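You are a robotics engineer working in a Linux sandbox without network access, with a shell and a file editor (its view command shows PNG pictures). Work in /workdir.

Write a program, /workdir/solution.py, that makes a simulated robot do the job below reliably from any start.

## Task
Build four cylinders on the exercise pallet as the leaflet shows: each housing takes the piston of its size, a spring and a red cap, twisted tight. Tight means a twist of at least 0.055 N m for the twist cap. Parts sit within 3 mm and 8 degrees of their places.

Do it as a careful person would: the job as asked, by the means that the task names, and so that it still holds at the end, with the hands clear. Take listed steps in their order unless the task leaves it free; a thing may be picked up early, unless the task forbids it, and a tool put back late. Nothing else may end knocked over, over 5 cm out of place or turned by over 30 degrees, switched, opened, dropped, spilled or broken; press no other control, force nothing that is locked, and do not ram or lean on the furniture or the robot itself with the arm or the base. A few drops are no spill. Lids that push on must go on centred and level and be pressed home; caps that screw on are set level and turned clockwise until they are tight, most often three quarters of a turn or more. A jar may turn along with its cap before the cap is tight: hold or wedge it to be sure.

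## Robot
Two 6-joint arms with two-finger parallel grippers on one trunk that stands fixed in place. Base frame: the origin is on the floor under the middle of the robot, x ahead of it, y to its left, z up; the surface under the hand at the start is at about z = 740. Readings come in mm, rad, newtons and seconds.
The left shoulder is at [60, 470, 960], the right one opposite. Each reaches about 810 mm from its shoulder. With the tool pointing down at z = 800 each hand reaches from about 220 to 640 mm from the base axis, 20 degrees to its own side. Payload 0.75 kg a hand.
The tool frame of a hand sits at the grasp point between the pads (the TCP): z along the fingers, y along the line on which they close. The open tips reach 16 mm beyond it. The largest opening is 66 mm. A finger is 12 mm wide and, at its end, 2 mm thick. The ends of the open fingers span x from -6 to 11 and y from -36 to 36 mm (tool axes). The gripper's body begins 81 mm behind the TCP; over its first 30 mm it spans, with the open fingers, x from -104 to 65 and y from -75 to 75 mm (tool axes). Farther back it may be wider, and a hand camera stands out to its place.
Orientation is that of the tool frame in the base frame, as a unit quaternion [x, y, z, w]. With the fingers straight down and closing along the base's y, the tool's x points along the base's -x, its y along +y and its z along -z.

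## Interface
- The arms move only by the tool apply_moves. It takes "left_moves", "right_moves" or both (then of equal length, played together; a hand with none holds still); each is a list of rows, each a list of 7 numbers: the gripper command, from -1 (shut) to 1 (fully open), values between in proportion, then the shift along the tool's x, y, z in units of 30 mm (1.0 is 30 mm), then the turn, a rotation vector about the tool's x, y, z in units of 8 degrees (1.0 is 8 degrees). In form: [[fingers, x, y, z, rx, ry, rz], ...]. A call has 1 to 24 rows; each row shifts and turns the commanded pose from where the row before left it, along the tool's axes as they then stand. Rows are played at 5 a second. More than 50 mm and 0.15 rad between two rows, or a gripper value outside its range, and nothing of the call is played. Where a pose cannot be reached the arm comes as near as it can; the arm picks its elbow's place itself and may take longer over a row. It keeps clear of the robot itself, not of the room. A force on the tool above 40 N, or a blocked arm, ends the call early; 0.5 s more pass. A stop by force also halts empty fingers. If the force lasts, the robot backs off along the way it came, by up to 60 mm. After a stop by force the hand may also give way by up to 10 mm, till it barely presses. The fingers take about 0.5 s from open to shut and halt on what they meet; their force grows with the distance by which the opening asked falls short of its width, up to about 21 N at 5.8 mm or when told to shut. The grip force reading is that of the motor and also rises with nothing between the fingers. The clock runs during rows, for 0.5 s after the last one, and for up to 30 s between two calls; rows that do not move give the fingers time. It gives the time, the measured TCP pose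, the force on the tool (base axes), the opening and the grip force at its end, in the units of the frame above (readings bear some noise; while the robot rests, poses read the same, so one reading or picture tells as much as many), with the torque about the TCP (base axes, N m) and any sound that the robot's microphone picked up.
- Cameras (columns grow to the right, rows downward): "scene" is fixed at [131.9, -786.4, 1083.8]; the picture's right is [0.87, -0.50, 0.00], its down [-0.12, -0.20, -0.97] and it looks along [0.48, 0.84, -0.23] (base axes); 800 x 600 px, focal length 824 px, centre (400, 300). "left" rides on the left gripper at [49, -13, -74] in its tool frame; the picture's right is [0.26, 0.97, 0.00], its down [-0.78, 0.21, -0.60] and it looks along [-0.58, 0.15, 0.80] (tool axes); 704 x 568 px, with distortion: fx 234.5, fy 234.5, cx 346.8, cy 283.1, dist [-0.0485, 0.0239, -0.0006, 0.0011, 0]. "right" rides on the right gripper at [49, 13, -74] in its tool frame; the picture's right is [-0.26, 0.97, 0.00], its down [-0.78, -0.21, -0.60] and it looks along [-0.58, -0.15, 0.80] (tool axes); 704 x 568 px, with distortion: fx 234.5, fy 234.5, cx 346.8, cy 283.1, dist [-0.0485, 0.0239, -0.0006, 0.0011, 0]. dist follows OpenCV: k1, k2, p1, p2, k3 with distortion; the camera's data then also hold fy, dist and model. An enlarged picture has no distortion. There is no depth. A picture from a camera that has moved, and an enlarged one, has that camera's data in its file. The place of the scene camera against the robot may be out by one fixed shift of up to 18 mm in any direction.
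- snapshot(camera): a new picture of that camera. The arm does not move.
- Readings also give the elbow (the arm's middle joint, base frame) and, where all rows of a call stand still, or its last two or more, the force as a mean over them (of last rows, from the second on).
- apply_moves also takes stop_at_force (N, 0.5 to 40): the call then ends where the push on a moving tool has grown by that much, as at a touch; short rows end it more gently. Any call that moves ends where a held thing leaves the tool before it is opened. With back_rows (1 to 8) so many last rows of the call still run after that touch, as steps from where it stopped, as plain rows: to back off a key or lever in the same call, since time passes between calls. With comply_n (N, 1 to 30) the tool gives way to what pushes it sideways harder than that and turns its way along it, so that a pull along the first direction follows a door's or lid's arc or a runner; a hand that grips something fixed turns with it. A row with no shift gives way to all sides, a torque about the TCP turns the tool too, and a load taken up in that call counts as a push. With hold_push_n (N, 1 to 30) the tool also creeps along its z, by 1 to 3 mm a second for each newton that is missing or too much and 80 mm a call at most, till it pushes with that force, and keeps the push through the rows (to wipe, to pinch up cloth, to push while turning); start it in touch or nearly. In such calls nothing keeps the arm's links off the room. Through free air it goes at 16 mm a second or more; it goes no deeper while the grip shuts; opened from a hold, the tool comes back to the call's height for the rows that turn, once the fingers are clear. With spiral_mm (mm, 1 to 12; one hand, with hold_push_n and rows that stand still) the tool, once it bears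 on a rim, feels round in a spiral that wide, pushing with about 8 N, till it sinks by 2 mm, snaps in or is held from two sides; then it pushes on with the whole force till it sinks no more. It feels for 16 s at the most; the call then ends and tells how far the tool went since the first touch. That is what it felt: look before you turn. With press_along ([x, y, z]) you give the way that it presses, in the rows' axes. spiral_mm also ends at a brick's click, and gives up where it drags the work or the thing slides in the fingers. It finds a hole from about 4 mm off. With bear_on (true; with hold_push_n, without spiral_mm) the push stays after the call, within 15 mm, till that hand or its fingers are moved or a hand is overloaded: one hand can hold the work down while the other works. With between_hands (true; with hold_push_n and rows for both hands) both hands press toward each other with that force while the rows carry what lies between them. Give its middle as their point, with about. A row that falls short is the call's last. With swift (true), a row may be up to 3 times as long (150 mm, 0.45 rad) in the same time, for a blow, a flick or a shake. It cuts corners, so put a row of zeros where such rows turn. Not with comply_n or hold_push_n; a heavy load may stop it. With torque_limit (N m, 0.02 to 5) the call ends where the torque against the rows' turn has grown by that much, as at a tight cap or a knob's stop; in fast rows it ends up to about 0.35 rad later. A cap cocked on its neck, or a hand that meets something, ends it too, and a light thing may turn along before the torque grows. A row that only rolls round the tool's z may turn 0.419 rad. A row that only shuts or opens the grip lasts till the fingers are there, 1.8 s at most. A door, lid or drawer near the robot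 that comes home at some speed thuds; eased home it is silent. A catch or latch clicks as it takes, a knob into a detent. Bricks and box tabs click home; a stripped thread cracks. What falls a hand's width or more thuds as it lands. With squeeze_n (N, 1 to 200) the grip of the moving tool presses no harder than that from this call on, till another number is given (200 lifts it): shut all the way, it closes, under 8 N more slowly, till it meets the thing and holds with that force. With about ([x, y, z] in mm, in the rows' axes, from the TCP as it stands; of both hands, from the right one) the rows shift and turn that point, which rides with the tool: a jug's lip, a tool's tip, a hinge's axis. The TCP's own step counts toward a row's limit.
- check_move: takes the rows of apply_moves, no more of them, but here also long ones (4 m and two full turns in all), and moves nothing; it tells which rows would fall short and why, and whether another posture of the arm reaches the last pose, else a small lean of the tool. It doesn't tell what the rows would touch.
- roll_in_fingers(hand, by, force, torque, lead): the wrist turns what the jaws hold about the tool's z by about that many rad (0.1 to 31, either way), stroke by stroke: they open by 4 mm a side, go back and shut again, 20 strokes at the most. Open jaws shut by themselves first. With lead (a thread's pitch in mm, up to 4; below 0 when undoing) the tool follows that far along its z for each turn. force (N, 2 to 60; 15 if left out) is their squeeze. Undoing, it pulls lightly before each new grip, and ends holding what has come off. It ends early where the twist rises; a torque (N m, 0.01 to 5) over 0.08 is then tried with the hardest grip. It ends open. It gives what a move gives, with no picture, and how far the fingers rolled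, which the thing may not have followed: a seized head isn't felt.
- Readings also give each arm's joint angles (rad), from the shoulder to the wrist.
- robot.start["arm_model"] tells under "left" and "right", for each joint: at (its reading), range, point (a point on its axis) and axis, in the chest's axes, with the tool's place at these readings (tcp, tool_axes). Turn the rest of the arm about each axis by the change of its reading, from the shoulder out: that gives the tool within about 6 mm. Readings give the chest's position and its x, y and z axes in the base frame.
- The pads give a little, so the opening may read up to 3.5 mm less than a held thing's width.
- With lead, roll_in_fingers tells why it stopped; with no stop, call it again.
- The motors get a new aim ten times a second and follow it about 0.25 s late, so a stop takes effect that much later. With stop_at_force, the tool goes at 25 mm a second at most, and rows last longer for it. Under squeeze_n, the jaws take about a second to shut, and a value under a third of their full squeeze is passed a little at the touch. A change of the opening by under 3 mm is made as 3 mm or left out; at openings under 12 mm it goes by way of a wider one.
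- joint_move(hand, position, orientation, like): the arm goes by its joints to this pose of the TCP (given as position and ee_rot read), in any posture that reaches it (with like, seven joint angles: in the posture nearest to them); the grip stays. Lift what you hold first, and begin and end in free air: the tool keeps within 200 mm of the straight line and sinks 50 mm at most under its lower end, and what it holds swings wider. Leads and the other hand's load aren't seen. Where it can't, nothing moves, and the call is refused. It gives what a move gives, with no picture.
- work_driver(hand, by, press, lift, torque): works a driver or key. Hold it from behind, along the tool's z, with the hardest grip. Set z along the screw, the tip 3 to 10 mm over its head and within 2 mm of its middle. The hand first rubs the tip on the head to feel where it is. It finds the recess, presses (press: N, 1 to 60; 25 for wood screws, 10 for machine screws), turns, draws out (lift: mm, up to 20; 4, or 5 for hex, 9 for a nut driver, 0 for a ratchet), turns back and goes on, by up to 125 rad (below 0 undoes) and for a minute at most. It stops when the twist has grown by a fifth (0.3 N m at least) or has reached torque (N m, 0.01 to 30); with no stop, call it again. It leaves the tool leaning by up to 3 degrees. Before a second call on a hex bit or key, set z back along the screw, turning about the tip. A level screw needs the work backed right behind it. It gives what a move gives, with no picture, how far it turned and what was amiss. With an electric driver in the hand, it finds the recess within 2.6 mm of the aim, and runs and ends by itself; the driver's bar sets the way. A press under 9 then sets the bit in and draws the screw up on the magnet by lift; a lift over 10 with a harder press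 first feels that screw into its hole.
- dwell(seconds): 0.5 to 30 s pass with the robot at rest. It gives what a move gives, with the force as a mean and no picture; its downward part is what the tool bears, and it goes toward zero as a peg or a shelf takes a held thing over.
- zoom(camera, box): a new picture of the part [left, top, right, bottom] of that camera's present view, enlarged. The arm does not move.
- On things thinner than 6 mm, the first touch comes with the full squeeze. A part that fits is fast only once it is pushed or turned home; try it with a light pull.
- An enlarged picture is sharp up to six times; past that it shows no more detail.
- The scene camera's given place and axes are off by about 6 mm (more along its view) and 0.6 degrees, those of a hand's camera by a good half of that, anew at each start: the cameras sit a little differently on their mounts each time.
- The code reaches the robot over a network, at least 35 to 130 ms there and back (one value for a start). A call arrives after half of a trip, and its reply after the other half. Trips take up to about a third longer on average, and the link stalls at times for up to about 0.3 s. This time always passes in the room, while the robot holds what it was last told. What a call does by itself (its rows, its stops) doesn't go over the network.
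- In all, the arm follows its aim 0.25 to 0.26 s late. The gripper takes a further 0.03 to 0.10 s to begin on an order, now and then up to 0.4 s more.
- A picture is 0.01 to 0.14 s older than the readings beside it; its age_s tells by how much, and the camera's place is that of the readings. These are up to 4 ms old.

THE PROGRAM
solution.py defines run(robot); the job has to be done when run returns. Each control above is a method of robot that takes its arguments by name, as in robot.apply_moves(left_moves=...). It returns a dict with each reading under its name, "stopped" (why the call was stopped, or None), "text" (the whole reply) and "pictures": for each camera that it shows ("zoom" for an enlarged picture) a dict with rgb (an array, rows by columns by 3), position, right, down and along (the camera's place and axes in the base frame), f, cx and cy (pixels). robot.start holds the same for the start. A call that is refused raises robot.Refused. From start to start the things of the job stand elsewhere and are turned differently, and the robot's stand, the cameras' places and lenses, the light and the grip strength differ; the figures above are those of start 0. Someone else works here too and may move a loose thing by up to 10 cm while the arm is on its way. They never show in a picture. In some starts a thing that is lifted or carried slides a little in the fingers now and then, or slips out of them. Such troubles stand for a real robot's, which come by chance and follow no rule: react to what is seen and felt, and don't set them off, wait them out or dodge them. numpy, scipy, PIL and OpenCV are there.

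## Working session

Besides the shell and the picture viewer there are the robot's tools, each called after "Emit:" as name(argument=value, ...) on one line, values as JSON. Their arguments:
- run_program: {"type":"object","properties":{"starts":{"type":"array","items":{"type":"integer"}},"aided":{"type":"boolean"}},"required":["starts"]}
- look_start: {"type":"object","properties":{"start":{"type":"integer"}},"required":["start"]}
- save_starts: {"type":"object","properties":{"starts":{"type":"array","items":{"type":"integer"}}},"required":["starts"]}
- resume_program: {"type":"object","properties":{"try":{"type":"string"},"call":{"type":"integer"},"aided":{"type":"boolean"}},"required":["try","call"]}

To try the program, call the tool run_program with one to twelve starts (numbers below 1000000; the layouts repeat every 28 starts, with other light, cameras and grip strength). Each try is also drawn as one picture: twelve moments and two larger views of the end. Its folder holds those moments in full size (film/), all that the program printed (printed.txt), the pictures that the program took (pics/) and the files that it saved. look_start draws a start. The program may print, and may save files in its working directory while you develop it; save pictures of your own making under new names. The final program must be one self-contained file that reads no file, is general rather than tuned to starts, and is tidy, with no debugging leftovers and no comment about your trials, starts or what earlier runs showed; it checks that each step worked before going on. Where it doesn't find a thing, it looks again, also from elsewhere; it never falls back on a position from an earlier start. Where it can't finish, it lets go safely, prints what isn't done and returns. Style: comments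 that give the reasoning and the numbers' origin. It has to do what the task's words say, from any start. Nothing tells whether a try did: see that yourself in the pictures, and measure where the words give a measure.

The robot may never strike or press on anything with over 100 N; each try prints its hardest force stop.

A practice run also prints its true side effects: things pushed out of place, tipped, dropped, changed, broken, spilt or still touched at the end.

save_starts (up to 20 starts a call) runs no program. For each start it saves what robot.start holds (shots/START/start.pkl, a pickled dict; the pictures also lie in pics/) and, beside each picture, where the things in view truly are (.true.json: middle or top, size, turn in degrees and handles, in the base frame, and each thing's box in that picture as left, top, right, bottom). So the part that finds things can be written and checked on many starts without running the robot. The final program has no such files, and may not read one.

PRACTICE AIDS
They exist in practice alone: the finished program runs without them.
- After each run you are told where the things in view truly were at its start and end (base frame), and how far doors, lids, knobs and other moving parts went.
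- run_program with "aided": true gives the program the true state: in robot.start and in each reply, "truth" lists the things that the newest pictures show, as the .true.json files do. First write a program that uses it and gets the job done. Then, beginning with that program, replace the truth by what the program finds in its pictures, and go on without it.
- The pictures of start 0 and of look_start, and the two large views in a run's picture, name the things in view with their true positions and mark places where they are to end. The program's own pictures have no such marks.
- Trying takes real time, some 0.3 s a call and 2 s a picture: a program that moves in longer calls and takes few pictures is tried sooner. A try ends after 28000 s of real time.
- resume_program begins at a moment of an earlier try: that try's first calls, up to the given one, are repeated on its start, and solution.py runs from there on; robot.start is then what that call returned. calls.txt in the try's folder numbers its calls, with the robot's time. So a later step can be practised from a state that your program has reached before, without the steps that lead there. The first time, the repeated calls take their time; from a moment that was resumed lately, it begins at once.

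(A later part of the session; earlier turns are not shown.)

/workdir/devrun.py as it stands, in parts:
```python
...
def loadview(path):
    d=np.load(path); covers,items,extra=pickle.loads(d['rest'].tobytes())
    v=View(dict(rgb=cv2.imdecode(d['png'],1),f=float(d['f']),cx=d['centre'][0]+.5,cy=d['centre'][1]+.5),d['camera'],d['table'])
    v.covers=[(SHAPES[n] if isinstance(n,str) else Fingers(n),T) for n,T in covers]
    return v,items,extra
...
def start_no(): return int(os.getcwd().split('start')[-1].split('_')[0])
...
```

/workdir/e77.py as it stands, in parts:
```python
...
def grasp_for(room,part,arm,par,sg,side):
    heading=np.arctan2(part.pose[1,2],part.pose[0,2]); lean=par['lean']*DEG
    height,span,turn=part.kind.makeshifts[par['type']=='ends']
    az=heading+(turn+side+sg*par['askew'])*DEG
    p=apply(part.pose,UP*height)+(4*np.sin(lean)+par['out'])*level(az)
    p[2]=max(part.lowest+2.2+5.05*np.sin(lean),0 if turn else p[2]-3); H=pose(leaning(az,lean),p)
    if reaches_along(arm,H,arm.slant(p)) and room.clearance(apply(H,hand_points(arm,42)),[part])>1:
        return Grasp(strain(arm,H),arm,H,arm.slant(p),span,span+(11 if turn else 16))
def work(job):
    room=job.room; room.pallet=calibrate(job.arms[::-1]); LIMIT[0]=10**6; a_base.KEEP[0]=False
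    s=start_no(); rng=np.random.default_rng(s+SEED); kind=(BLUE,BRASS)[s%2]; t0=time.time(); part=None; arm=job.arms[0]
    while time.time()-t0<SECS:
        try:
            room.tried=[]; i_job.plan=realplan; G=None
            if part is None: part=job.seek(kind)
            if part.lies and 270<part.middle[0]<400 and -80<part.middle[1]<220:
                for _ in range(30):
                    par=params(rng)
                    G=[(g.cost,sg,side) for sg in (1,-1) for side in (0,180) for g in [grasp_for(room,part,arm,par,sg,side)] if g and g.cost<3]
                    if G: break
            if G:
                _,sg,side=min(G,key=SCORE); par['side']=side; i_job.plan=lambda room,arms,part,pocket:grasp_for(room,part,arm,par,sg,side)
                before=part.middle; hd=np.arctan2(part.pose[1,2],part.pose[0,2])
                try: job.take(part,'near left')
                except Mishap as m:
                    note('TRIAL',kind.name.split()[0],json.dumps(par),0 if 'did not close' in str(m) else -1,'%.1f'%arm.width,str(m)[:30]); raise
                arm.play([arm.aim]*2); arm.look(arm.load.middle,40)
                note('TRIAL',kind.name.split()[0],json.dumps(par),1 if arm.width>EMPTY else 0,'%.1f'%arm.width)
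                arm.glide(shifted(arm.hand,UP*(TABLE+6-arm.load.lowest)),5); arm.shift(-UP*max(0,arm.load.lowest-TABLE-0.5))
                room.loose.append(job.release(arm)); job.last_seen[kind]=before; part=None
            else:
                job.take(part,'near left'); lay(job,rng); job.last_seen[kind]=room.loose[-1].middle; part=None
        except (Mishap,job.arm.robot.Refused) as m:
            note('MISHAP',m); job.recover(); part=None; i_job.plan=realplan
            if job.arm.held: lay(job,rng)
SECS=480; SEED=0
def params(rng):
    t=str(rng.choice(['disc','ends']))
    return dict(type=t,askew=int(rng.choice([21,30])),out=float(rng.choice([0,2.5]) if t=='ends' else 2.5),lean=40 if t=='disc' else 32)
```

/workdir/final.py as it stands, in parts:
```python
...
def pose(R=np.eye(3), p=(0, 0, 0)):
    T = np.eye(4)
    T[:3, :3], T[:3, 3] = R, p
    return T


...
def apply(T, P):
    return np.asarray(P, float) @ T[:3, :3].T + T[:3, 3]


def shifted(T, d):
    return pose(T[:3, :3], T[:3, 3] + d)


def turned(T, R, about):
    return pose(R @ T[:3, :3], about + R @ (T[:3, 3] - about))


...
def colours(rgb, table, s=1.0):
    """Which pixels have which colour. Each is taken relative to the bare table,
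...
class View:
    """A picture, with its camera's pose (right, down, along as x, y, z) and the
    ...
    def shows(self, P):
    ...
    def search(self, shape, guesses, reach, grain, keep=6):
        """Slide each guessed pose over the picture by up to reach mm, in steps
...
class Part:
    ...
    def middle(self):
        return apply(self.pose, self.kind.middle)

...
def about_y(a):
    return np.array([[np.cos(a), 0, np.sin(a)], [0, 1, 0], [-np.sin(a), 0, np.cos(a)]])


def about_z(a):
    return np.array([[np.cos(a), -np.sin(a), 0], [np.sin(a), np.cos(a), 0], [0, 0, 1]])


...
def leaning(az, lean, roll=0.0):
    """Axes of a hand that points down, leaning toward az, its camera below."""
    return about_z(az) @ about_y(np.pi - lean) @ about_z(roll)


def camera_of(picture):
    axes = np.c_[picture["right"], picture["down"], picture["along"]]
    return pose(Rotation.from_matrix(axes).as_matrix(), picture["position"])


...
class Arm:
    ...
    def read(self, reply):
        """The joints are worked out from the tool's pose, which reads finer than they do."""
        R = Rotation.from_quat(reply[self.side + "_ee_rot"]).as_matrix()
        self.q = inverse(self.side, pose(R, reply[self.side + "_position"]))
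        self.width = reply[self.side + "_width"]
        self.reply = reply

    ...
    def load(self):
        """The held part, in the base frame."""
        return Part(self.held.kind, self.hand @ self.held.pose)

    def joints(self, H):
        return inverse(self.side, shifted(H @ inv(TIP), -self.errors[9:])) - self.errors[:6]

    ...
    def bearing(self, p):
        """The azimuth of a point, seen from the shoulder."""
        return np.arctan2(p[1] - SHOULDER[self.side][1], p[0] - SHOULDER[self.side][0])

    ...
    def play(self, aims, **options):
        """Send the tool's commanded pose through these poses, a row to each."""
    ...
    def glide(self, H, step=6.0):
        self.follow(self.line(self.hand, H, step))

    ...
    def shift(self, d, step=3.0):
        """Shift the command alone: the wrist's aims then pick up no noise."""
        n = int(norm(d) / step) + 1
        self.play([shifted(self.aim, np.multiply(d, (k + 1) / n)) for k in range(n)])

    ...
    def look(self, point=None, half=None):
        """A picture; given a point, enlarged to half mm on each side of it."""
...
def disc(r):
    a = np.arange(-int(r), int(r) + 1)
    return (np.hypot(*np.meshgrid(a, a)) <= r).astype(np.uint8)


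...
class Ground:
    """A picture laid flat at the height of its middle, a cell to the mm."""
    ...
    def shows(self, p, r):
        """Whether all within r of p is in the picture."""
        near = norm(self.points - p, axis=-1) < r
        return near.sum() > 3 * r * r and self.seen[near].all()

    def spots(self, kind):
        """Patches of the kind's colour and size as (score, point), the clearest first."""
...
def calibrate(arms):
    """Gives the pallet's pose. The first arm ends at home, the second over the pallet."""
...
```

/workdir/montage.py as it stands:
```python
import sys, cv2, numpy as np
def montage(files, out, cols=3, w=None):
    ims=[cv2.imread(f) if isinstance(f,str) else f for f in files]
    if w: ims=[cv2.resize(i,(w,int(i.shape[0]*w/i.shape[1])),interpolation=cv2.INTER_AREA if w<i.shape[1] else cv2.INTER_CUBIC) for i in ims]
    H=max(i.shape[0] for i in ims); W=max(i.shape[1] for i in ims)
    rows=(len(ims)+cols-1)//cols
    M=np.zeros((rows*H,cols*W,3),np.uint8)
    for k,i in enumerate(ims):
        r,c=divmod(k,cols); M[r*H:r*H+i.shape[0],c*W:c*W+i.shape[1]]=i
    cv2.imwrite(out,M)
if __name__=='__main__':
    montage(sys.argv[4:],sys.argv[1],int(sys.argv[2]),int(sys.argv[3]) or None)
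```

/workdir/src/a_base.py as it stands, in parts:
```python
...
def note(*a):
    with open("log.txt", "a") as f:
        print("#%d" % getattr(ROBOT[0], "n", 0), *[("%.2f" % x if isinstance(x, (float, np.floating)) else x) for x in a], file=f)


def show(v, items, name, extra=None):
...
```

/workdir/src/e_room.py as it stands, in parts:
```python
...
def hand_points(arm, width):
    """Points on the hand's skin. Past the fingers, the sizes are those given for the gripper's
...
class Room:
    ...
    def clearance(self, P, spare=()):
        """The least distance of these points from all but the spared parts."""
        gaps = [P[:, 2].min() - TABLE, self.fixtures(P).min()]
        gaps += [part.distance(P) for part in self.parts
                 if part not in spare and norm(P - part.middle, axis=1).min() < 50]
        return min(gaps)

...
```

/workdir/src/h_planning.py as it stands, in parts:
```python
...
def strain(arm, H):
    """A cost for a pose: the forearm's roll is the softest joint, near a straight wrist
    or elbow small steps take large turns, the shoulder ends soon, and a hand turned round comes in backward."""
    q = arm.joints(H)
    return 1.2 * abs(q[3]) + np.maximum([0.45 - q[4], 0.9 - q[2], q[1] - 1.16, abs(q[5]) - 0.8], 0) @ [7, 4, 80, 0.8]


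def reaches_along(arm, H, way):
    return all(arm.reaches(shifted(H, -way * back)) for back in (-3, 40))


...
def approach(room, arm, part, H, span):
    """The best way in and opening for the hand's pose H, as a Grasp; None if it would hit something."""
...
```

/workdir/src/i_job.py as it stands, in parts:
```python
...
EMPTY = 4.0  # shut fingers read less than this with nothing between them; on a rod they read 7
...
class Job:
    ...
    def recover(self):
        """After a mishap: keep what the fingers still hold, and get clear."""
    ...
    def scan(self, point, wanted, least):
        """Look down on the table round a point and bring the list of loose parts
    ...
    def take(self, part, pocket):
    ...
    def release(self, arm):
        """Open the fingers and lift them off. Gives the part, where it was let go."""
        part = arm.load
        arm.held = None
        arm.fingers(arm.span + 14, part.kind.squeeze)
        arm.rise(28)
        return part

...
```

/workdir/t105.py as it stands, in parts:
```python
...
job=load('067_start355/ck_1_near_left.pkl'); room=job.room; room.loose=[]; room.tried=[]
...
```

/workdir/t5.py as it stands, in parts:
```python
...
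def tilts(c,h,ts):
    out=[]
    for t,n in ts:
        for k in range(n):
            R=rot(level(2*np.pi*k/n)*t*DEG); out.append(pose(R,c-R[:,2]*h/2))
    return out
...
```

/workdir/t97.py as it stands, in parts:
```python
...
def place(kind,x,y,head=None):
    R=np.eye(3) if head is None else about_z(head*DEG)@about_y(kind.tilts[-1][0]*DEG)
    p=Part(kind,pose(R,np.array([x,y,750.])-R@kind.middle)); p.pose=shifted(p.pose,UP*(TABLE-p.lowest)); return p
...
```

```bash
cd /workdir && grep -c TRIAL runs/077_*/log.txt; grep -h TRIAL runs/077_*/log.txt | head -30; grep "set down\|grasp\|recognise blue piston 0.[6-9]\|MISHAP" runs/077_start1008/log.txt | head -12 | cut -c1-150
```

```text
runs/077_start1008/log.txt:0
runs/077_start1010/log.txt:0
runs/077_start1011/log.txt:0
runs/077_start1017/log.txt:0
#40   recognise blue piston 0.75 [475.  317.6 762.1] tilt 0.67 low 749.77 out True
#44   recognise blue piston 0.80 [474.4 318.  762.9] tilt 0.46 low 750.63 out True
#45   recognise blue piston 0.76 [486.3 413.6 761.4] tilt 0.48 low 749.16 out True
#45  grasp left cost 0.36 lean 15.00 pitch 15.00 way [ 0.6 -0.  -1. ] span 8.50 open 24.50
#47 MISHAP the blue piston is not where it was
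#52   recognise blue piston 0.86 [542.3 273.7 761.1] tilt 0.54 low 748.78 out True
#55   recognise blue piston 0.79 [542.2 273.5 761.9] tilt 0.50 low 749.60 out True
#56   recognise blue piston 0.83 [661.7 311.2 761. ] tilt 0.67 low 748.73 out True
#56  grasp left cost 0.20 lean 20.00 pitch 20.00 way [ 0.6 -0.  -1. ] span 8.50 open 24.50
#69   set down -0.58 tilt 1.64
#75   recognise blue piston 0.85 [351.2 -32.5 752.2] tilt 0.48 low 739.96 out True
#78   recognise blue piston 0.85 [351.3 -33.  753.2] tilt 0.40 low 740.97 out True
```

```bash
cd /workdir && python3 - <<'E'
s=open('e77.py').read()
s=s.replace("""                job.take(part,'near left'); lay""","""                if part.pose[2,2]>0.9 and part.middle[0]<400:
                    def steep(room,arms,part,pocket):
                        p=apply(part.pose,UP*19); H=pose(leaning(arm.bearing(p),47*DEG),p)
                        return approach(room,arm,part,H,8.5)
                    i_job.plan=steep
                job.take(part,'near left'); i_job.plan=realplan; lay""")
open('e77.py','w').write(s)
E
cat > t111.py <<'E'
from t105 import *
import e75
arm=job.arms[0]; part=place(BLUE,345,-29)
p=apply(part.pose,UP*19); H=pose(leaning(arm.bearing(p),47*DEG),p); g=approach(room,arm,part,H,8.5); print(g and g.cost, arm.joints(H))
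X=inv(H)@part.pose; kind=BLUE
stage=apply(room.pallet,[-185,20,TABLE-PLATE]); b=arm.bearing(stage); opts=[]
for tilt in (kind.tilts[-1][0],90,80,70):
    for spin in range(-180,180,9):
        for dh in (0,-30,30,90,-90,180):
            R=about_z(b+dh*DEG)@about_y(tilt*DEG)@about_z(spin*DEG); p=Part(kind,pose(R,stage)); T=shifted(p.pose,UP*(TABLE-p.lowest)); H=T@inv(X)
            if H[2,2]<-0.62 and abs(H[2,1])<0.4 and reaches_along(arm,H,-UP): opts.append((abs(dh)/10+abs(tilt-kind.tilts[-1][0])/10+strain(arm,H)+5*abs(H[2,1]),H,tilt,dh))
for c,H,t,dh in sorted(opts,key=SCORE)[:8]: print(c,t,dh,room.clearance(apply(H,hand_points(arm,22))))
E
python3 t111.py
```

```text
[521.2  37.5 792.7] 0.5437517771125082
None [-1.1  0.7  1.8 -3.2  0.2  3.1]
7.810016379307135 70 -30 13.110275453595932
7.9955310543564675 70 30 8.085187887546843
8.24076149167909 70 -30 11.131705002307626
8.49132244613983 70 30 -0.8775873491931634
8.812601177400893 70 -30 9.565887715947156
9.101841019582121 70 30 -5.804890477304591
10.059461505684851 70 30 9.327325284960553
11.669849591808077 90 -90 -21.596719045090254
```

```bash
cd /workdir && python3 - <<'E'
s=open('e77.py').read()
i=s.index('def work')
s=s[:i]+'''def work(job):
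    room=job.room; room.pallet=calibrate(job.arms[::-1]); LIMIT[0]=10**6; a_base.KEEP[0]=False
    s=start_no(); rng=np.random.default_rng(s+SEED); kind=(BLUE,BRASS)[s%28==23]; t0=time.time(); arm=job.arms[0]; home=np.array([644,140,747.]); at=home
    while time.time()-t0<SECS:
        try:
            room.tried=[]; i_job.plan=realplan; G=None; job.blanks=[]
            found=[p for p in job.scan(at,kind,0.5) if p.lies and norm(p.middle-home)<70]
            if not found: note('LOST'); return
            part=found[0]; at=part.middle
            for _ in range(40):
                par=params(rng)
                G=[(g.cost,sg,side) for sg in (1,-1) for side in (0,180) for g in [grasp_for(room,part,arm,par,sg,side)] if g and g.cost<6]
                if G: break
            if not G: note('NO GRIP',at); return
            _,sg,side=min(G,key=SCORE); par['side']=side; i_job.plan=lambda room,arms,part,pocket:grasp_for(room,part,arm,par,sg,side)
            hd=int(np.arctan2(part.pose[1,2],part.pose[0,2])/DEG)
            try: job.take(part,'near left')
            except Mishap as m:
                note('TRIAL',kind.name.split()[0],json.dumps(par),0 if 'did not close' in str(m) else -1,'%.1f'%arm.width,hd,str(m)[:30]); raise
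            arm.play([arm.aim]*2); show(arm.look(arm.load.middle,40),[],'got')
            note('TRIAL',kind.name.split()[0],json.dumps(par),1 if arm.width>EMPTY else 0,'%.1f'%arm.width,hd)
            H=shifted(arm.hand,(home-arm.load.middle)*[1,1,0]+UP*(TABLE+6-arm.load.lowest))
            for a in (rng.choice([18,-18]),0):
                K=turned(H,about_z(a*DEG),home)
                if reaches_along(arm,K,-UP) and room.clearance(apply(K,hand_points(arm,40)))>2: H=K; break
            arm.glide(shifted(H,10*UP),8); arm.glide(H,5); arm.shift(-UP*max(0,arm.load.lowest-TABLE-0.5))
            at=job.release(arm).middle
        except (Mishap,job.arm.robot.Refused) as m:
            note('MISHAP',m); job.recover(); i_job.plan=realplan
            if job.arm.held: return
SECS=300; SEED=0
def params(rng):
    t=str(rng.choice(['disc','ends','ends']))
    return dict(type=t,askew=int(rng.choice([20,30])),out=float(rng.choice([0,2.5]) if t=='ends' else 2.5),lean=int(rng.choice([30,35,40,44])))
'''
open('e77.py','w').write(s)
E
python3 -c "import e77"; python3 -c "print([(s,s%28) for s in (1027,1031,1055,1059)])"
```

```text
[(1027, 19), (1031, 23), (1055, 19), (1059, 23)]
```

Emit:
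run_program(starts=[1027,1031,1055,1059])

```text
start 1027: the program ran to its end; ended at 101 s after 63 calls; force stops 0; side effects: none; picture: runs/078_start1027/film.png
truly, at the start (base frame, mm): narrow housing middle [677.0, 424.0, 758.0], turned 78.0 degrees; narrow piston middle [575.0, 334.0, 760.0], turned 157.0 degrees; piston spring middle [537.0, -163.0, 756.0], turned -171.0 degrees; wide housing middle [471.0, 260.0, 760.0], turned 130.0 degrees; wide piston middle [611.0, 395.0, 760.0], turned 62.0 degrees; piston spring middle [525.0, -195.0, 756.0], turned -90.0 degrees; wide housing middle [578.0, 451.0, 758.0], turned -103.0 degrees; wide piston middle [646.0, 131.0, 747.0], turned -164.0 degrees; piston spring middle [431.0, -230.0, 748.0], turned 154.0 degrees; wide housing middle [624.0, 339.0, 760.0], turned -79.0 degrees; wide piston middle [472.0, 200.0, 760.0], turned -71.0 degrees; piston spring middle [492.0, -283.0, 756.0], turned 82.0 degrees; twist cap middle [610.0, -126.0, 762.0], turned -90.0 degrees; twist cap middle [610.0, -195.0, 762.0], turned -65.0 degrees; twist cap middle [610.0, -265.0, 762.0], turned -40.0 degrees; twist cap middle [610.0, -335.0, 762.0], turned -15.0 degrees
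truly, at the end (base frame, mm): narrow housing middle [677.0, 424.0, 757.0], turned 77.0 degrees; narrow piston middle [575.0, 335.0, 760.0], turned 157.0 degrees; piston spring middle [537.0, -163.0, 756.0], turned -171.0 degrees; wide housing middle [472.0, 261.0, 760.0], turned 131.0 degrees; wide piston middle [611.0, 396.0, 760.0], turned 63.0 degrees; piston spring middle [525.0, -195.0, 756.0], turned -90.0 degrees; wide housing middle [578.0, 452.0, 758.0], turned -103.0 degrees; wide piston middle [643.0, 135.0, 747.0], turned -150.0 degrees; piston spring middle [431.0, -230.0, 748.0], turned 154.0 degrees; wide housing middle [624.0, 340.0, 760.0], turned -79.0 degrees; piston spring middle [492.0, -283.0, 756.0], turned 82.0 degrees; twist cap middle [610.0, -126.0, 762.0], turned -90.0 degrees; twist cap middle [610.0, -195.0, 762.0], turned -65.0 degrees; twist cap middle [610.0, -265.0, 762.0], turned -40.0 degrees; twist cap middle [610.0, -335.0, 762.0], turned -15.0 degrees; hose plug middle [498.0, -422.0, 746.0], turned -90.0 degrees
Not done: the far left cylinder lacks its silver housing, brass piston, black spring, red cap.
Not done: the far right cylinder lacks its yellow housing, blue piston, black spring, red cap.
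Not done: the near left cylinder lacks its green housing, blue piston, black spring, red cap.
Not done: the near right cylinder lacks its green housing, blue piston, black spring, red cap.
DONE
calls 63 real 125

start 1031: the program ran to its end; ended at 74 s after 39 calls; force stops 0; side effects: none; picture: runs/078_start1031/film.png
truly, at the start (base frame, mm): narrow housing middle [546.0, 386.0, 760.0], turned -140.0 degrees; narrow piston middle [649.0, 131.0, 746.0], turned -35.0 degrees; piston spring middle [531.0, -138.0, 756.0], turned 134.0 degrees; wide housing middle [615.0, 407.0, 760.0], turned -127.0 degrees; wide piston middle [676.0, 330.0, 755.0], turned -132.0 degrees; piston spring middle [539.0, -245.0, 756.0], turned 10.0 degrees; wide housing middle [454.0, 367.0, 758.0], turned -90.0 degrees; wide piston middle [517.0, 186.0, 760.0], turned -85.0 degrees; piston spring middle [395.0, -330.0, 748.0], turned 47.0 degrees; wide housing middle [455.0, 434.0, 758.0], turned 70.0 degrees; wide piston middle [489.0, 292.0, 760.0], turned -169.0 degrees; piston spring middle [481.0, -216.0, 756.0], turned 107.0 degrees; twist cap middle [610.0, -126.0, 762.0], turned -90.0 degrees; twist cap middle [610.0, -195.0, 762.0], turned -65.0 degrees; twist cap middle [610.0, -265.0, 762.0], turned -40.0 degrees; twist cap middle [610.0, -335.0, 762.0], turned -15.0 degrees
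truly, at the end (base frame, mm): narrow housing middle [546.0, 386.0, 760.0], turned -140.0 degrees; narrow piston middle [649.0, 131.0, 746.0], turned -35.0 degrees; piston spring middle [531.0, -138.0, 756.0], turned 134.0 degrees; wide housing middle [615.0, 407.0, 760.0], turned -127.0 degrees; wide piston middle [676.0, 330.0, 755.0], turned -132.0 degrees; piston spring middle [539.0, -245.0, 756.0], turned 10.0 degrees; wide housing middle [454.0, 367.0, 758.0], turned -90.0 degrees; wide piston middle [517.0, 186.0, 760.0], turned -85.0 degrees; piston spring middle [395.0, -330.0, 748.0], turned 47.0 degrees; wide housing middle [455.0, 434.0, 758.0], turned 70.0 degrees; wide piston middle [489.0, 292.0, 760.0], turned -169.0 degrees; piston spring middle [481.0, -216.0, 756.0], turned 107.0 degrees; twist cap middle [610.0, -126.0, 762.0], turned -90.0 degrees; twist cap middle [610.0, -195.0, 762.0], turned -65.0 degrees; twist cap middle [610.0, -265.0, 762.0], turned -40.0 degrees; twist cap middle [610.0, -335.0, 762.0], turned -15.0 degrees
Not done: the far left cylinder lacks its silver housing, brass piston, black spring, red cap.
Not done: the far right cylinder lacks its yellow housing, blue piston, black spring, red cap.
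Not done: the near left cylinder lacks its green housing, blue piston, black spring, red cap.
Not done: the near right cylinder lacks its green housing, blue piston, black spring, red cap.
DONE
calls 39 real 86

start 1055: the program ran to its end; ended at 99 s after 59 calls; force stops 0; side effects: none; picture: runs/078_start1055/film.png
truly, at the start (base frame, mm): narrow housing middle [677.0, 424.0, 758.0], turned 78.0 degrees; narrow piston middle [575.0, 334.0, 760.0], turned 157.0 degrees; piston spring middle [537.0, -163.0, 756.0], turned -171.0 degrees; wide housing middle [471.0, 260.0, 760.0], turned 130.0 degrees; wide piston middle [611.0, 395.0, 760.0], turned 62.0 degrees; piston spring middle [525.0, -195.0, 756.0], turned -90.0 degrees; wide housing middle [578.0, 451.0, 758.0], turned -103.0 degrees; wide piston middle [646.0, 131.0, 747.0], turned -164.0 degrees; piston spring middle [431.0, -230.0, 748.0], turned 154.0 degrees; wide housing middle [624.0, 339.0, 760.0], turned -79.0 degrees; wide piston middle [472.0, 200.0, 760.0], turned -71.0 degrees; piston spring middle [492.0, -283.0, 756.0], turned 82.0 degrees; twist cap middle [610.0, -126.0, 762.0], turned -90.0 degrees; twist cap middle [610.0, -195.0, 762.0], turned -65.0 degrees; twist cap middle [610.0, -265.0, 762.0], turned -40.0 degrees; twist cap middle [610.0, -334.0, 762.0], turned -15.0 degrees
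truly, at the end (base frame, mm): narrow housing middle [676.0, 426.0, 757.0], turned 75.0 degrees; narrow piston middle [575.0, 337.0, 760.0], turned 158.0 degrees; piston spring middle [537.0, -163.0, 756.0], turned -171.0 degrees; wide housing middle [472.0, 262.0, 760.0], turned 131.0 degrees; wide piston middle [610.0, 398.0, 760.0], turned 63.0 degrees; piston spring middle [525.0, -195.0, 756.0], turned -90.0 degrees; wide housing middle [577.0, 454.0, 758.0], turned -104.0 degrees; wide piston middle [644.0, 136.0, 747.0], turned -149.0 degrees; piston spring middle [431.0, -230.0, 748.0], turned 154.0 degrees; wide housing middle [624.0, 342.0, 760.0], turned -78.0 degrees; piston spring middle [492.0, -283.0, 756.0], turned 82.0 degrees; twist cap middle [610.0, -126.0, 762.0], turned -90.0 degrees; twist cap middle [610.0, -195.0, 762.0], turned -65.0 degrees; twist cap middle [610.0, -265.0, 762.0], turned -40.0 degrees; twist cap middle [610.0, -334.0, 762.0], turned -15.0 degrees; hose plug middle [498.0, -422.0, 746.0], turned -90.0 degrees
Not done: the far left cylinder lacks its silver housing, brass piston, black spring, red cap.
Not done: the far right cylinder lacks its yellow housing, blue piston, black spring, red cap.
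Not done: the near left cylinder lacks its green housing, blue piston, black spring, red cap.
Not done: the near right cylinder lacks its green housing, blue piston, black spring, red cap.
DONE
calls 59 real 124

start 1059: the program ran to its end; ended at 75 s after 40 calls; force stops 0; side effects: none; picture: runs/078_start1059/film.png
truly, at the start (base frame, mm): narrow housing middle [546.0, 386.0, 760.0], turned -140.0 degrees; narrow piston middle [649.0, 132.0, 746.0], turned -35.0 degrees; piston spring middle [531.0, -138.0, 756.0], turned 134.0 degrees; wide housing middle [615.0, 407.0, 760.0], turned -127.0 degrees; wide piston middle [676.0, 330.0, 755.0], turned -132.0 degrees; piston spring middle [539.0, -245.0, 756.0], turned 10.0 degrees; wide housing middle [454.0, 367.0, 758.0], turned -90.0 degrees; wide piston middle [517.0, 186.0, 760.0], turned -85.0 degrees; piston spring middle [396.0, -330.0, 748.0], turned 47.0 degrees; wide housing middle [455.0, 434.0, 758.0], turned 70.0 degrees; wide piston middle [489.0, 292.0, 760.0], turned -169.0 degrees; piston spring middle [481.0, -216.0, 756.0], turned 107.0 degrees; twist cap middle [610.0, -126.0, 762.0], turned -90.0 degrees; twist cap middle [610.0, -195.0, 762.0], turned -65.0 degrees; twist cap middle [610.0, -265.0, 762.0], turned -40.0 degrees; twist cap middle [610.0, -334.0, 762.0], turned -15.0 degrees
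truly, at the end (base frame, mm): narrow housing middle [546.0, 386.0, 760.0], turned -140.0 degrees; narrow piston middle [649.0, 132.0, 746.0], turned -35.0 degrees; piston spring middle [531.0, -138.0, 756.0], turned 134.0 degrees; wide housing middle [615.0, 407.0, 760.0], turned -127.0 degrees; wide piston middle [676.0, 330.0, 755.0], turned -132.0 degrees; piston spring middle [539.0, -245.0, 756.0], turned 10.0 degrees; wide housing middle [454.0, 367.0, 758.0], turned -90.0 degrees; wide piston middle [517.0, 186.0, 760.0], turned -85.0 degrees; piston spring middle [396.0, -330.0, 748.0], turned 47.0 degrees; wide housing middle [455.0, 434.0, 758.0], turned 70.0 degrees; wide piston middle [489.0, 292.0, 760.0], turned -169.0 degrees; piston spring middle [481.0, -216.0, 756.0], turned 107.0 degrees; twist cap middle [610.0, -126.0, 762.0], turned -90.0 degrees; twist cap middle [610.0, -195.0, 762.0], turned -65.0 degrees; twist cap middle [610.0, -265.0, 762.0], turned -40.0 degrees; twist cap middle [610.0, -334.0, 762.0], turned -15.0 degrees
Not done: the far left cylinder lacks its silver housing, brass piston, black spring, red cap.
Not done: the far right cylinder lacks its yellow housing, blue piston, black spring, red cap.
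Not done: the near left cylinder lacks its green housing, blue piston, black spring, red cap.
Not done: the near right cylinder lacks its green housing, blue piston, black spring, red cap.
DONE
calls 40 real 87
```

```bash
cd /workdir && grep "TRIAL\|LOST\|NO GRIP\|Error" runs/078_*/log.txt | sed 's/runs.078_start//; s/.log.txt//; s/"[a-z]*": //g' | cut -c1-120
```

```text
1027:#51 TRIAL blue {"ends", 20, 2.5, 30, 0} 1 24.1 -90
1027:#62 NO GRIP [643.2 139.4 747.3]
1031:#38 LOST
1055:#48 TRIAL blue {"ends", 20, 0.0, 30, 0} 1 23.8 -90
1055:#58 NO GRIP [643.6 140.3 747.4]
1059:#39 LOST
```

```bash
cd /workdir && tail -22 runs/078_start1031/log.txt | head -16 | cut -c1-150; grep "brass" runs/078_start1059/log.txt | cut -c1-150; sed -n 1,155p src/f_finding.py
```

```text
#6 fingers right 0.90 [-4.3 -1.  -2. ]
#11 fingers left 0.78 [-2.6 -3.3  4.1]
#13 fingers left 0.81 [-2.2 -3.4  3.2]
#16 pallet 0.82 [519.7  42.  798.6] [ 2.2  0.3 -3.6]
#18 pallet right 0.85 [518.   32.4 793.2] [-0.2  0.2 -2.8]
#20 pallet right 0.84 [514.3  36.6 793. ] [-0.3  0.   0.5]
#22 pallet right 0.85 [512.6  39.9 794.1] [-0.1 -0.   1. ]
#24 pallet right 0.86 [511.3  37.7 792.1] [ 0.2 -0.2  0.7]
#27 pallet 0.80 [518.3  37.3 794.5] [-0.4  1.7  0.3]
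#29 pallet left 0.86 [519.6  30.2 793.5] [-0.3 -0.3 -0.4]
#31 pallet left 0.86 [519.2  31.  792.9] [ 0.1  0.4 -0.5]
#33 pallet left 0.88 [520.3  31.6 791.8] [ 0.1 -0.1 -0.5]
#35 pallet left 0.90 [519.7  29.  793.3] [ 0.1  0.2 -0.5]
#35 calibrated 0.38 [519.6  31.5 792.7] -0.38 [array([-0.9,  0.3, -0.1,  0.8,  1.3, -4.6,  0.4, -0. , -0.1]), array([-1. ,  0.4, -0.5,  1.5, -0.4, -0.
#35   travel left [620.4 165.3 899.1] lift 0 rows 12 q [-0.5  0.9  0.7 -0.   1.2  0. ]
#38   recognise silver housing 0.42 [633.1  79.4 696.9] tilt 74.38 low 674.31 out True
from e_room import *  # DEV
# ---------------------------------------------------------------- finding parts

SLIGHTLY = ((0, 1), (9, 6))  # the tilts tried on a part whose pose is roughly known
ANYHOW = tuple((tilt, round(16 * np.sin(tilt * DEG))) for tilt in range(20, 180, 20))  # on one that has fallen


def disc(r):
    a = np.arange(-int(r), int(r) + 1)
    return (np.hypot(*np.meshgrid(a, a)) <= r).astype(np.uint8)


def mean_in(mask, r):
    return cv2.filter2D(mask.astype(np.float32), -1, disc(r) / disc(r).sum())


class Ground:
    """A picture laid flat at the height of its middle, a cell to the mm."""

    def __init__(self, view, middle, half):
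        steps = np.arange(-half, half + 1.0)
        self.points = middle + np.stack(np.meshgrid(steps, steps, [0], indexing="ij"), -1)[:, :, 0]
        self.seen = view.shows(self.points.reshape(-1, 3)).reshape(len(steps), -1)
        blur = 0.3 * view.f / view.depth(middle)
        self.rgb = view.sample(cv2.GaussianBlur(view.rgb, (0, 0), blur), view.pixel(self.points))
        self.seen &= self.rgb.any(-1)  # the corners that undistorting leaves empty
        self.colour = colours(self.rgb, view.table)

    def shows(self, p, r):
        """Whether all within r of p is in the picture."""
        near = norm(self.points - p, axis=-1) < r
        return near.sum() > 3 * r * r and self.seen[near].all()

    def spots(self, kind):
        """Patches of the kind's colour and size as (score, point), the clearest first."""
        colour = self.colour
        if kind is SPRING:  # the ground shows through it: it is only darker than what is round it
            light = colour["light"].astype(np.float32)
            mask = cv2.morphologyEx(light, cv2.MORPH_CLOSE, disc(11)) - light > 0.22
            mask &= mean_in(colour["blue"] | colour["green"] | colour["brass"] | colour["red"], 3) < 0.1
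        else:
            mask = colour[kind.shape.colour]
        mask, r = mask & self.seen, kind.spot
        near, far = 1.3 * r + 6, 1.3 * r + 12
        around = (mean_in(mask, far) * far ** 2 - mean_in(mask, near) * near ** 2) / (far ** 2 - near ** 2)
        score = cv2.GaussianBlur(mean_in(mask, r) - around, (0, 0), 2)
        whole = mean_in(self.seen, r + 4) > (0.97 if kind is SPRING else 0.65)  # the fingers' edges are dark too
        peaks = (score == cv2.dilate(score, disc(r + 5))) & (score > 0.3) & whole
        return sorted(zip(score[peaks], self.points[peaks]), key=SCORE, reverse=True)

    def gaps(self):
        """For each cell, how far it is from the board or anything else on the table."""
        taken = (mean_in(self.seen & ~self.colour["table"], 1.5) > 0.6).astype(np.uint8)
        return cv2.distanceTransform(1 - taken, cv2.DIST_L2, 3).clip(0, 30) - cv2.distanceTransform(taken, cv2.DIST_L2, 3).clip(0, 30)


def tint(view, kind, P, strictness=0.7):
    """The share of these points, of those that show, that has the part's colour in the picture."""
    P = P[view.shows(P)]
    if len(P) == 0:
        return 0.0
    return colours(view.sample(view.rgb, view.pixel(P)[None]), view.table, strictness)[kind.shape.colour].mean()


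def sight(view, kind, T, reach, tilts, depth):
    """Fit a part within reach mm of pose T, and depth mm nearer or farther. Rings of
    another part may fit too, but a true fit has the part's colour on 70 % of its body or more."""
    guesses = tipped(T, kind.middle, tilts)
    if kind is SPRING:
        guesses = [G @ pose(about_z(k * np.pi / 3)) for G in guesses for k in range(6)]
    score, T = view.find(kind.shape, view.at_depths(guesses, kind.middle, (-depth, 0, depth)), reach, kind.grain)
    return score * (1 if kind is SPRING else min(1, tint(view, kind, apply(T, kind.body)) / 0.7) ** 2), T


def likeliest(view, kind, fits):
    """The best fit, given that a part's two ends are not equally easy to fit."""
    def worth(fit):
        part = Part(kind, fit[1])
        if kind in ROD_ENDS:  # a piston cannot stand on its rod
            return 0 if part.flipped else fit[0]
        return fit[0] * (kind.odds if part.pose[:3, 2] @ (view.eye - part.middle) < 0 else 1)

    return max(fits, key=worth)


def either_end(view, kind, fit):
    """The fit, or the same end for end: a housing or a cap has much the same outline both ways."""
    if kind is SPRING or kind in ROD_ENDS:
        return fit
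    return likeliest(view, kind, [fit, sight(view, kind, end_for_end(kind, fit[1]), 5, SLIGHTLY, 3)])


def identify(view, kind, p, tilts):
    """Fit a part at a spot, at any of these tilts. The first fit may have got only
    the widest part of its outline right, so tilts round that one are tried too."""
    first = likeliest(view, kind, [sight(view, kind, pose(p=p - kind.middle), 10, [tilt], 7) for tilt in tilts])
    if kind is SPRING or first[0] < 0.25:
        return first
    second = sight(view, kind, first[1], 5, ((0, 1), (6, 6), (12, 12), (18, 18)), 3)
    return either_end(view, kind, likeliest(view, kind, [first, second]))


def laid(part):
    """The part's pose, tipped about its middle as it lies on a flat surface, with its y level."""
    R = about_z(np.arctan2(part.pose[1, 2], part.pose[0, 2])) @ about_y(part.kind.tilts[-1][0] * DEG)
    return pose(R, part.middle - R @ part.kind.middle)


def unsunk(view, kind, fit, before):
    """The fit, unless it has a piston sunk into the table: the shiny rod may mirror the leaflet and be
    missed. The piston is then laid on the table, headed as in the pose before, and fitted without tipping."""
    part = Part(kind, fit[1])
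    if kind not in ROD_ENDS or part.lowest > TABLE - 3 or max(before[2, 2], part.pose[2, 2]) > 0.5:
        return fit
    part = settled(Part(kind, laid(Part(kind, before))), view.eye, 0)
    return view.find(kind.shape, view.at_depths([part.pose], kind.middle, (-2, 0, 2)), 8, kind.grain, freedom=4)


def stands_out(view, part):
    """Whether the part's colour ends with it. The holder and the leaflet are large patches of silver."""
    if part.kind is SPRING:
        return True
    reach = norm(part.kind.skin - part.kind.middle, axis=1).max() + 2
    facing = pose(swing(UP, view.eye - part.middle), part.middle)
    return tint(view, part.kind, apply(facing, ring(reach, 0)[:, :3]), 1) < 0.3


def coiled_round(view, T):
    """Whether a spring stands round the rod of the piston at pose T. Beside a bare rod the colour
    changes smoothly, and this measure of its kinks is about 0.1; a wire makes it 0.2 to 0.7."""
    level_with_top = T[:3, 3] + 20.5 * UP
    toward = np.arctan2(*(view.eye - level_with_top)[1::-1])
    across = np.arange(4.7, 7.7, 0.15)[:, None] * level(toward + np.pi / 2)
    P = np.array([level_with_top + d * level(toward) + side * across for d in np.arange(-2.5, 2.6, 0.5) for side in (1, -1)])
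    lines = view.sample(view.smooth, view.pixel(P)) / np.sqrt(view.table + 8)
    return np.median(norm(lines[:, 8:] + lines[:, :-8] - 2 * lines[:, 4:-4], axis=-1).max(1)) > 0.15


def end_bare(view, kind, T):
    """Whether the end of the piston's rod shows all round: a spring that stood too high would cross it."""
    return tint(view, kind, apply(T, ring(2.9, 24.4, step=0.3)[:, :3])) > 0.93


def settled(part, eye, trust):
    """What stands on a flat surface is quite upright, and what lies on the table rests on it: a few
    degrees are the fit's error, and so is a distance from the eye that is more than trust mm out."""
    axis, flat = part.pose[:3, 2], laid(part)[:3, 2]
    if abs(axis[2]) > np.cos(5 * DEG):
        part.pose = turned(part.pose, swing(axis, UP * np.sign(axis[2])), part.middle)
    elif part.lowest < TABLE + 4:
        if angle(axis, flat) < 8 * DEG:
            part.pose = turned(part.pose, swing(axis, flat), part.middle)
        ray, height = eye - part.middle, part.lowest - TABLE
        part.pose = shifted(part.pose, ray / ray[2] * (np.clip(height, -trust, trust) - height))
    return part
```

```bash
cd /workdir && ls runs/078_start1031/*.jpg | tail -3; python3 - <<'E'
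import cv2,glob
f=sorted(glob.glob('/workdir/runs/078_start1031/x*_scan.jpg'))[-1]; g=sorted(glob.glob('/workdir/runs/078_start1059/x*_scan.jpg'))[-1]
import numpy as np
cv2.imwrite('/workdir/v/m.png',np.hstack([cv2.imread(f)[60:460,100:620],cv2.imread(g)[60:460,100:620]]))
E
```

```text
runs/078_start1031/x0037_scan.jpg
runs/078_start1031/x0038_rec.jpg
```

View /workdir/v/m.png

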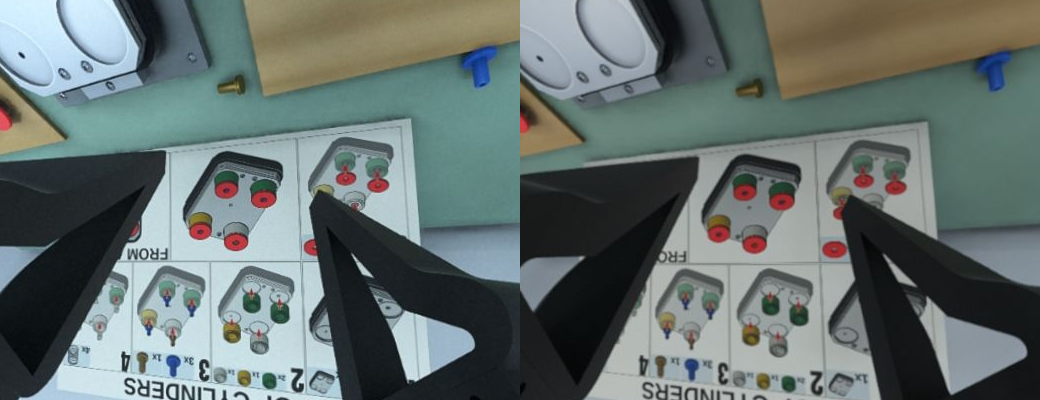

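```bash
cd /workdir && ls runs/078_start1031/pics | tail -6; sed -n '/^def colours/,/^$/p' src/b_vision.py; sed -n '/^class View/,/def pixel/p' src/b_vision.py; cat dv.py
```

```text
045_zoom.json
045_zoom.png
047_left.json
047_left.png
048_zoom.json
048_zoom.png
def colours(rgb, table, s=1.0):
    """Which pixels have which colour. Each is taken relative to the bare table,
    which cancels the camera's cast; the bounds lie in the gaps between the
    clusters that the things form in log(red/green) and log(blue/green).
    A strictness s below 1 lets in highlights and reflections too."""
    red, green, blue = np.moveaxis(np.log((rgb + 6.0) / (table + 6.0)), -1, 0)
    a, b, light = (red - green) / s, (blue - green) / s, (red + green + blue) / 3
    return {"green": (a < -0.3) & (b < -0.1), "blue": b > 0.38, "red": a > 0.85,
            "yellow": (b < -0.6) & (a > 0.1), "brass": (b < -0.48) & (a > 0.1),
            "silver": (abs(a - 0.19 / s) < 0.12 / s ** 2) & (abs(b - 0.07 / s) < 0.13 / s ** 2) & (light > -0.6 / s),
            "table": (np.hypot(a, b) < 0.14) & (light > -0.9), "light": light}

class View:
    """A picture, with its camera's pose (right, down, along as x, y, z) and the
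    colour that this camera gives the table."""

    def __init__(self, picture, camera, table):
        self.rgb, self.camera, self.table = picture["rgb"], camera, table
        self.f = picture["f"]
        self.centre = np.array([picture["cx"], picture["cy"]]) - 0.5
        if np.any(picture.get("dist", 0)):
            K = np.array([[self.f, 0, self.centre[0]], [0, picture["fy"], self.centre[1]], [0, 0, 1]])
            flat = K.copy()
            flat[1, 1] = self.f
            self.rgb = cv2.undistort(self.rgb, K, np.array(picture["dist"]), None, flat)
        # The square root evens out the grain between dark and bright parts.
        self.root = np.sqrt(self.rgb.astype(np.float32) + 8)
        self.smooth = cv2.GaussianBlur(self.root, (0, 0), 0.8)
        self.covers = []  # (shape, pose) of things that may stand in the way
        self.maps = {}

    @property
    def eye(self):
        return self.camera[:3, 3]

    def pixel(self, P):
from devrun import *
from montage import montage
def overlay(v,S,T,size=560,mask=False,label=''):
    s,T2=v.refine(S,T,(2,)); P,uv,n,miss,w=v.last
    c=(uv.min(0)+uv.max(0))/2; h=max(np.ptp(uv,axis=0).max()*.62,50); k=size/(2*h)
    M=np.array([[k,0,size/2-k*c[0]],[0,k,size/2-k*c[1]]])
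    rgb=(255*(v.rgb/255.)**.7).astype(np.uint8)
    if mask and S.colour: rgb=np.where(v.beside(S.colour)[...,None]>0,rgb,rgb//2+np.array([0,50,60],np.uint8))
    im=cv2.warpAffine(rgb[:,:,::-1].copy(),M,(size,size),flags=cv2.INTER_CUBIC)
    for u,ww in zip(uv,w): cv2.circle(im,tuple(np.round(M@[*u,1]).astype(int)),2,(0,int(255*ww),int(255*(1-ww))),-1)
    cv2.putText(im,'%s %.2f n%d'%(label,s,len(w)),(5,18),0,.55,(255,255,255),2)
    return im
```

```bash
cd /workdir && cat > t112.py <<'E'
from dv import *
for run in ('078_start1031','078_start1059'):
    f=sorted(glob.glob(f'runs/{run}/pics/*_left.png'))[-1]; J=json.load(open(f[:-4]+'.json')); J['rgb']=cv2.imread(f)[:,:,::-1].copy()
    table=np.median(J['rgb'][150:170,380:440].reshape(-1,3),0)
    v=View(J,camera_of(J),table); g=Ground(v,np.array([640,140,757.]),120)
    print(table,[(round(float(s),2),p[:2]) for s,p in g.spots(BRASS)])
    cv2.imwrite(f'v/{run}.png',cv2.resize(np.hstack([g.rgb[:,:,::-1].astype(np.uint8),np.repeat(255*g.colour['brass'][...,None].astype(np.uint8),3,2)]),None,fx=2,fy=2))
E
python3 t112.py; grep -n "def viewpoint" -A14 src/g_calibration.py
```

```text
[ 94. 132. 128.] [(0.4, array([642., 137.]))]
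[ 79. 102.  93.] [(0.3, array([643., 140.]))]
11:def viewpoint(arm, p):
12-    """A pose from which the camera looks down on p from 240 mm, clear of the fingers."""
13-    for lean in range(10, 50, 5):
14-        R = leaning(arm.bearing(p), lean * DEG)
15-        H = pose(R, p - R @ (arm.mount()[:3, 3] + 240 * about_y(-7 * DEG)[:, 2]))
16-        if arm.reaches(H) and apply(H, hand_points(arm, 66))[:, 0].min() > BODY:
17-            return H
18-    return None
19-
20-
21-def sweep(arm, H):
22-    arm.follow(arm.arc(arm.joints(H)))
23-
24-
25-def see_own_fingers(arm):
```

```bash
cd /workdir && python3 -c "
import cv2,numpy as np
a=[cv2.imread(f'v/078_start{s}.png') for s in (1031,1059)]
a=[np.hstack([x[140:340,140:340],x[140:340,482+140:482+340]]) for x in a]
cv2.imwrite('v/m.png',cv2.resize(np.hstack(a),None,fx=1.3,fy=1.3))"; grep -l "recognise brass" runs/0[67]*/log.txt | wc -l; for d in runs/0[67]*_start*; do s=${d##*start}; if [ $((s%28)) = 23 ] && [ -f $d/log.txt ]; then echo $d; grep "=====  *1 far\|===== 1 far\|recognise brass" $d/log.txt | cut -c1-90| head -6; fi; done
```

```text
88
runs/062_start303
#44   recognise brass piston 0.78 [650.  130.1 747.1] tilt 101.36 low 740.56 out True
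#148 ===== 1 far left t 233 real 242
#151   recognise brass piston 0.79 [650.2 128.7 747.2] tilt 101.08 low 740.61 out True
#168   recognise brass piston 0.80 [649.9 129.2 747. ] tilt 101.20 low 740.58 out True
#190   recognise brass piston 0.70 [357.9  48.6 746.8] tilt 108.28 low 739.03 out True
#212   recognise brass piston 0.87 [347.4  99.1 757. ] tilt 0.81 low 744.65 out True
runs/072_start359
#44   recognise brass piston 0.73 [649.6 128.6 746.1] tilt 101.29 low 739.48 out True
#153 ===== 1 far left t 246 real 221
#156   recognise brass piston 0.76 [649.7 128.2 746.7] tilt 100.82 low 740.18 out True
#176   recognise brass piston 0.75 [345.7  22.6 746.5] tilt 100.86 low 740.02 out True
#198   recognise brass piston 0.83 [346.5 -33.  757.8] tilt 0.71 low 745.53 out True
#223 ===== 1 far right t 372 real 333
runs/078_start1031
runs/078_start1059
```

View /workdir/v/m.png

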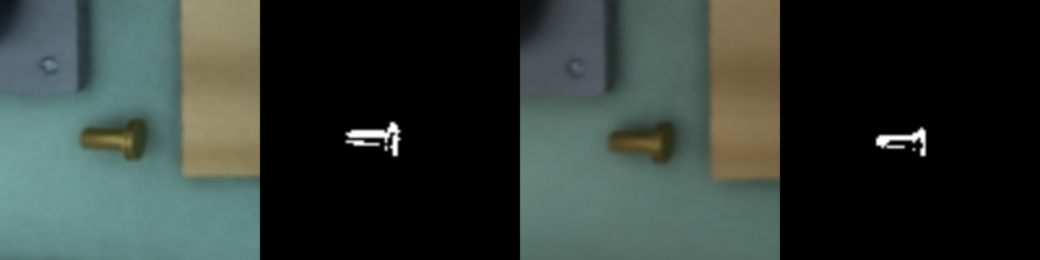

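```bash
cd /workdir && cat > t113.py <<'E'
from dv import *
import re,f_finding
rows=[]; t0=time.time()
runs=sorted(glob.glob('runs/07[0-3]_start*')+glob.glob('runs/06[2-9]_start*'),reverse=True)
for d in runs:
    if not os.path.exists(d+'/log.txt') or time.time()-t0>200: continue
    L=open(d+'/log.txt').read()
    m=[x for x in re.finditer(r'#(\d+) +recognise brass piston (0\.[6-9]\d) \[ *([-\d.]+) +([-\d.]+) +([-\d.]+) *\] tilt ([\d.]+)',L)]
    g=re.search(r'#(\d+) ===== 1 far left',L)
    if not m or not g or 'CHAOS' in L or 'GONE brass' in L: continue
    P=np.array([float(m[0][i]) for i in (3,4,5)]); tilt=float(m[0][6])
    for f in sorted(glob.glob(d+'/x*_scan.npz')):
        if int(f.split('/x')[-1][:4])>int(g[1])+2: continue
        v,_,_=loadview(f); q=v.eye+(P-v.eye)*(757-v.eye[2])/(P[2]-v.eye[2])
        ax=v.camera[:3,:3]@about_y(-7*DEG)[:,2]; c=v.eye+ax*(757-v.eye[2])/ax[2]
        G=Ground(v,c,120)
        if not G.shows(q,14): continue
        base=G.colour['brass'].copy(); out=[]
        for r,s in ((0,1),(2,1),(3,1),(0,0.85),(2,0.9)):
            M=base if s==1 else colours(G.rgb,v.table,s)['brass']
            G.colour['brass']=cv2.morphologyEx(M.astype(np.uint8),cv2.MORPH_CLOSE,disc(r))>0
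            S=G.spots(BRASS); out+=[max([0]+[s for s,p in S if norm(p-q)<10]),sum(s>0.6 and norm(p-q)>=10 for s,p in S),sum(norm(p-q)>=10 for s,p in S)]
        rows.append([tilt>45]+out)
R=np.array(rows,float); np.set_printoptions(precision=2)
for ly in (0,1):
    A=R[R[:,0]==ly]; print('lying',ly,len(A))
    for k in range(5): print('  ',k,np.percentile(A[:,1+3*k],[2,10,30,50]),'false>.6 %.2f >.3 %.2f'%(A[:,2+3*k].mean(),A[:,3+3*k].mean()))
E
python3 t113.py
```

```text
lying 0 27
   0 [0.   0.   0.77 0.8 ] false>.6 0.26 >.3 0.48
   1 [0.   0.   0.77 0.81] false>.6 0.26 >.3 0.48
   2 [0.   0.   0.77 0.81] false>.6 0.26 >.3 0.48
   3 [0.   0.   0.85 0.87] false>.6 0.26 >.3 0.56
   4 [0.   0.   0.84 0.86] false>.6 0.26 >.3 0.48
lying 1 19
   0 [0.62 0.73 0.78 0.79] false>.6 0.05 >.3 0.42
   1 [0.63 0.74 0.78 0.79] false>.6 0.05 >.3 0.42
   2 [0.64 0.74 0.78 0.79] false>.6 0.05 >.3 0.42
   3 [0.76 0.79 0.82 0.83] false>.6 0.05 >.3 0.47
   4 [0.73 0.77 0.81 0.82] false>.6 0.05 >.3 0.42
```

```bash
cd /workdir && cat >> t112.py <<'E'
    out=[]
    for r,s in ((0,1),(2,1),(3,1),(0,0.85),(2,0.9),(2,0.85),(3,0.85)):
        M=colours(g.rgb,v.table,s)['brass']; g.colour['brass']=cv2.morphologyEx(M.astype(np.uint8),cv2.MORPH_CLOSE,disc(r))>0
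        out.append([round(float(s),2) for s,p in g.spots(BRASS)])
    print(out)
    px=g.rgb[116:124,108:130].reshape(-1,3); l=np.log((px+6.)/(table+6)); print('a',np.percentile(l[:,0]-l[:,1],[10,50,90]).round(2).tolist(),'b',np.percentile(l[:,2]-l[:,1],[10,50,90]).round(2).tolist())
    px=g.rgb[60:110,175:220].reshape(-1,3); l=np.log((px+6.)/(table+6)); print('board a',np.percentile(l[:,0]-l[:,1],[1,50,99]).round(2).tolist(),'b',np.percentile(l[:,2]-l[:,1],[1,50,99]).round(2).tolist())
E
python3 t112.py
```

```text
[ 94. 132. 128.] [(0.4, array([642., 137.]))]
[[0.4], [0.64], [0.64], [0.7], [0.71], [0.73], [0.74]]
a [0.02, 0.13, 0.37] b [-0.54, -0.32, -0.0]
board a [0.36, 0.38, 0.42] b [-0.29, -0.23, -0.2]
[ 79. 102.  93.] [(0.3, array([643., 140.]))]
[[0.3], [0.52], [0.53], [0.68], [0.65], [0.71], [0.71]]
a [0.02, 0.12, 0.36] b [-0.53, -0.21, 0.02]
board a [0.37, 0.39, 0.42] b [-0.26, -0.22, -0.2]
```

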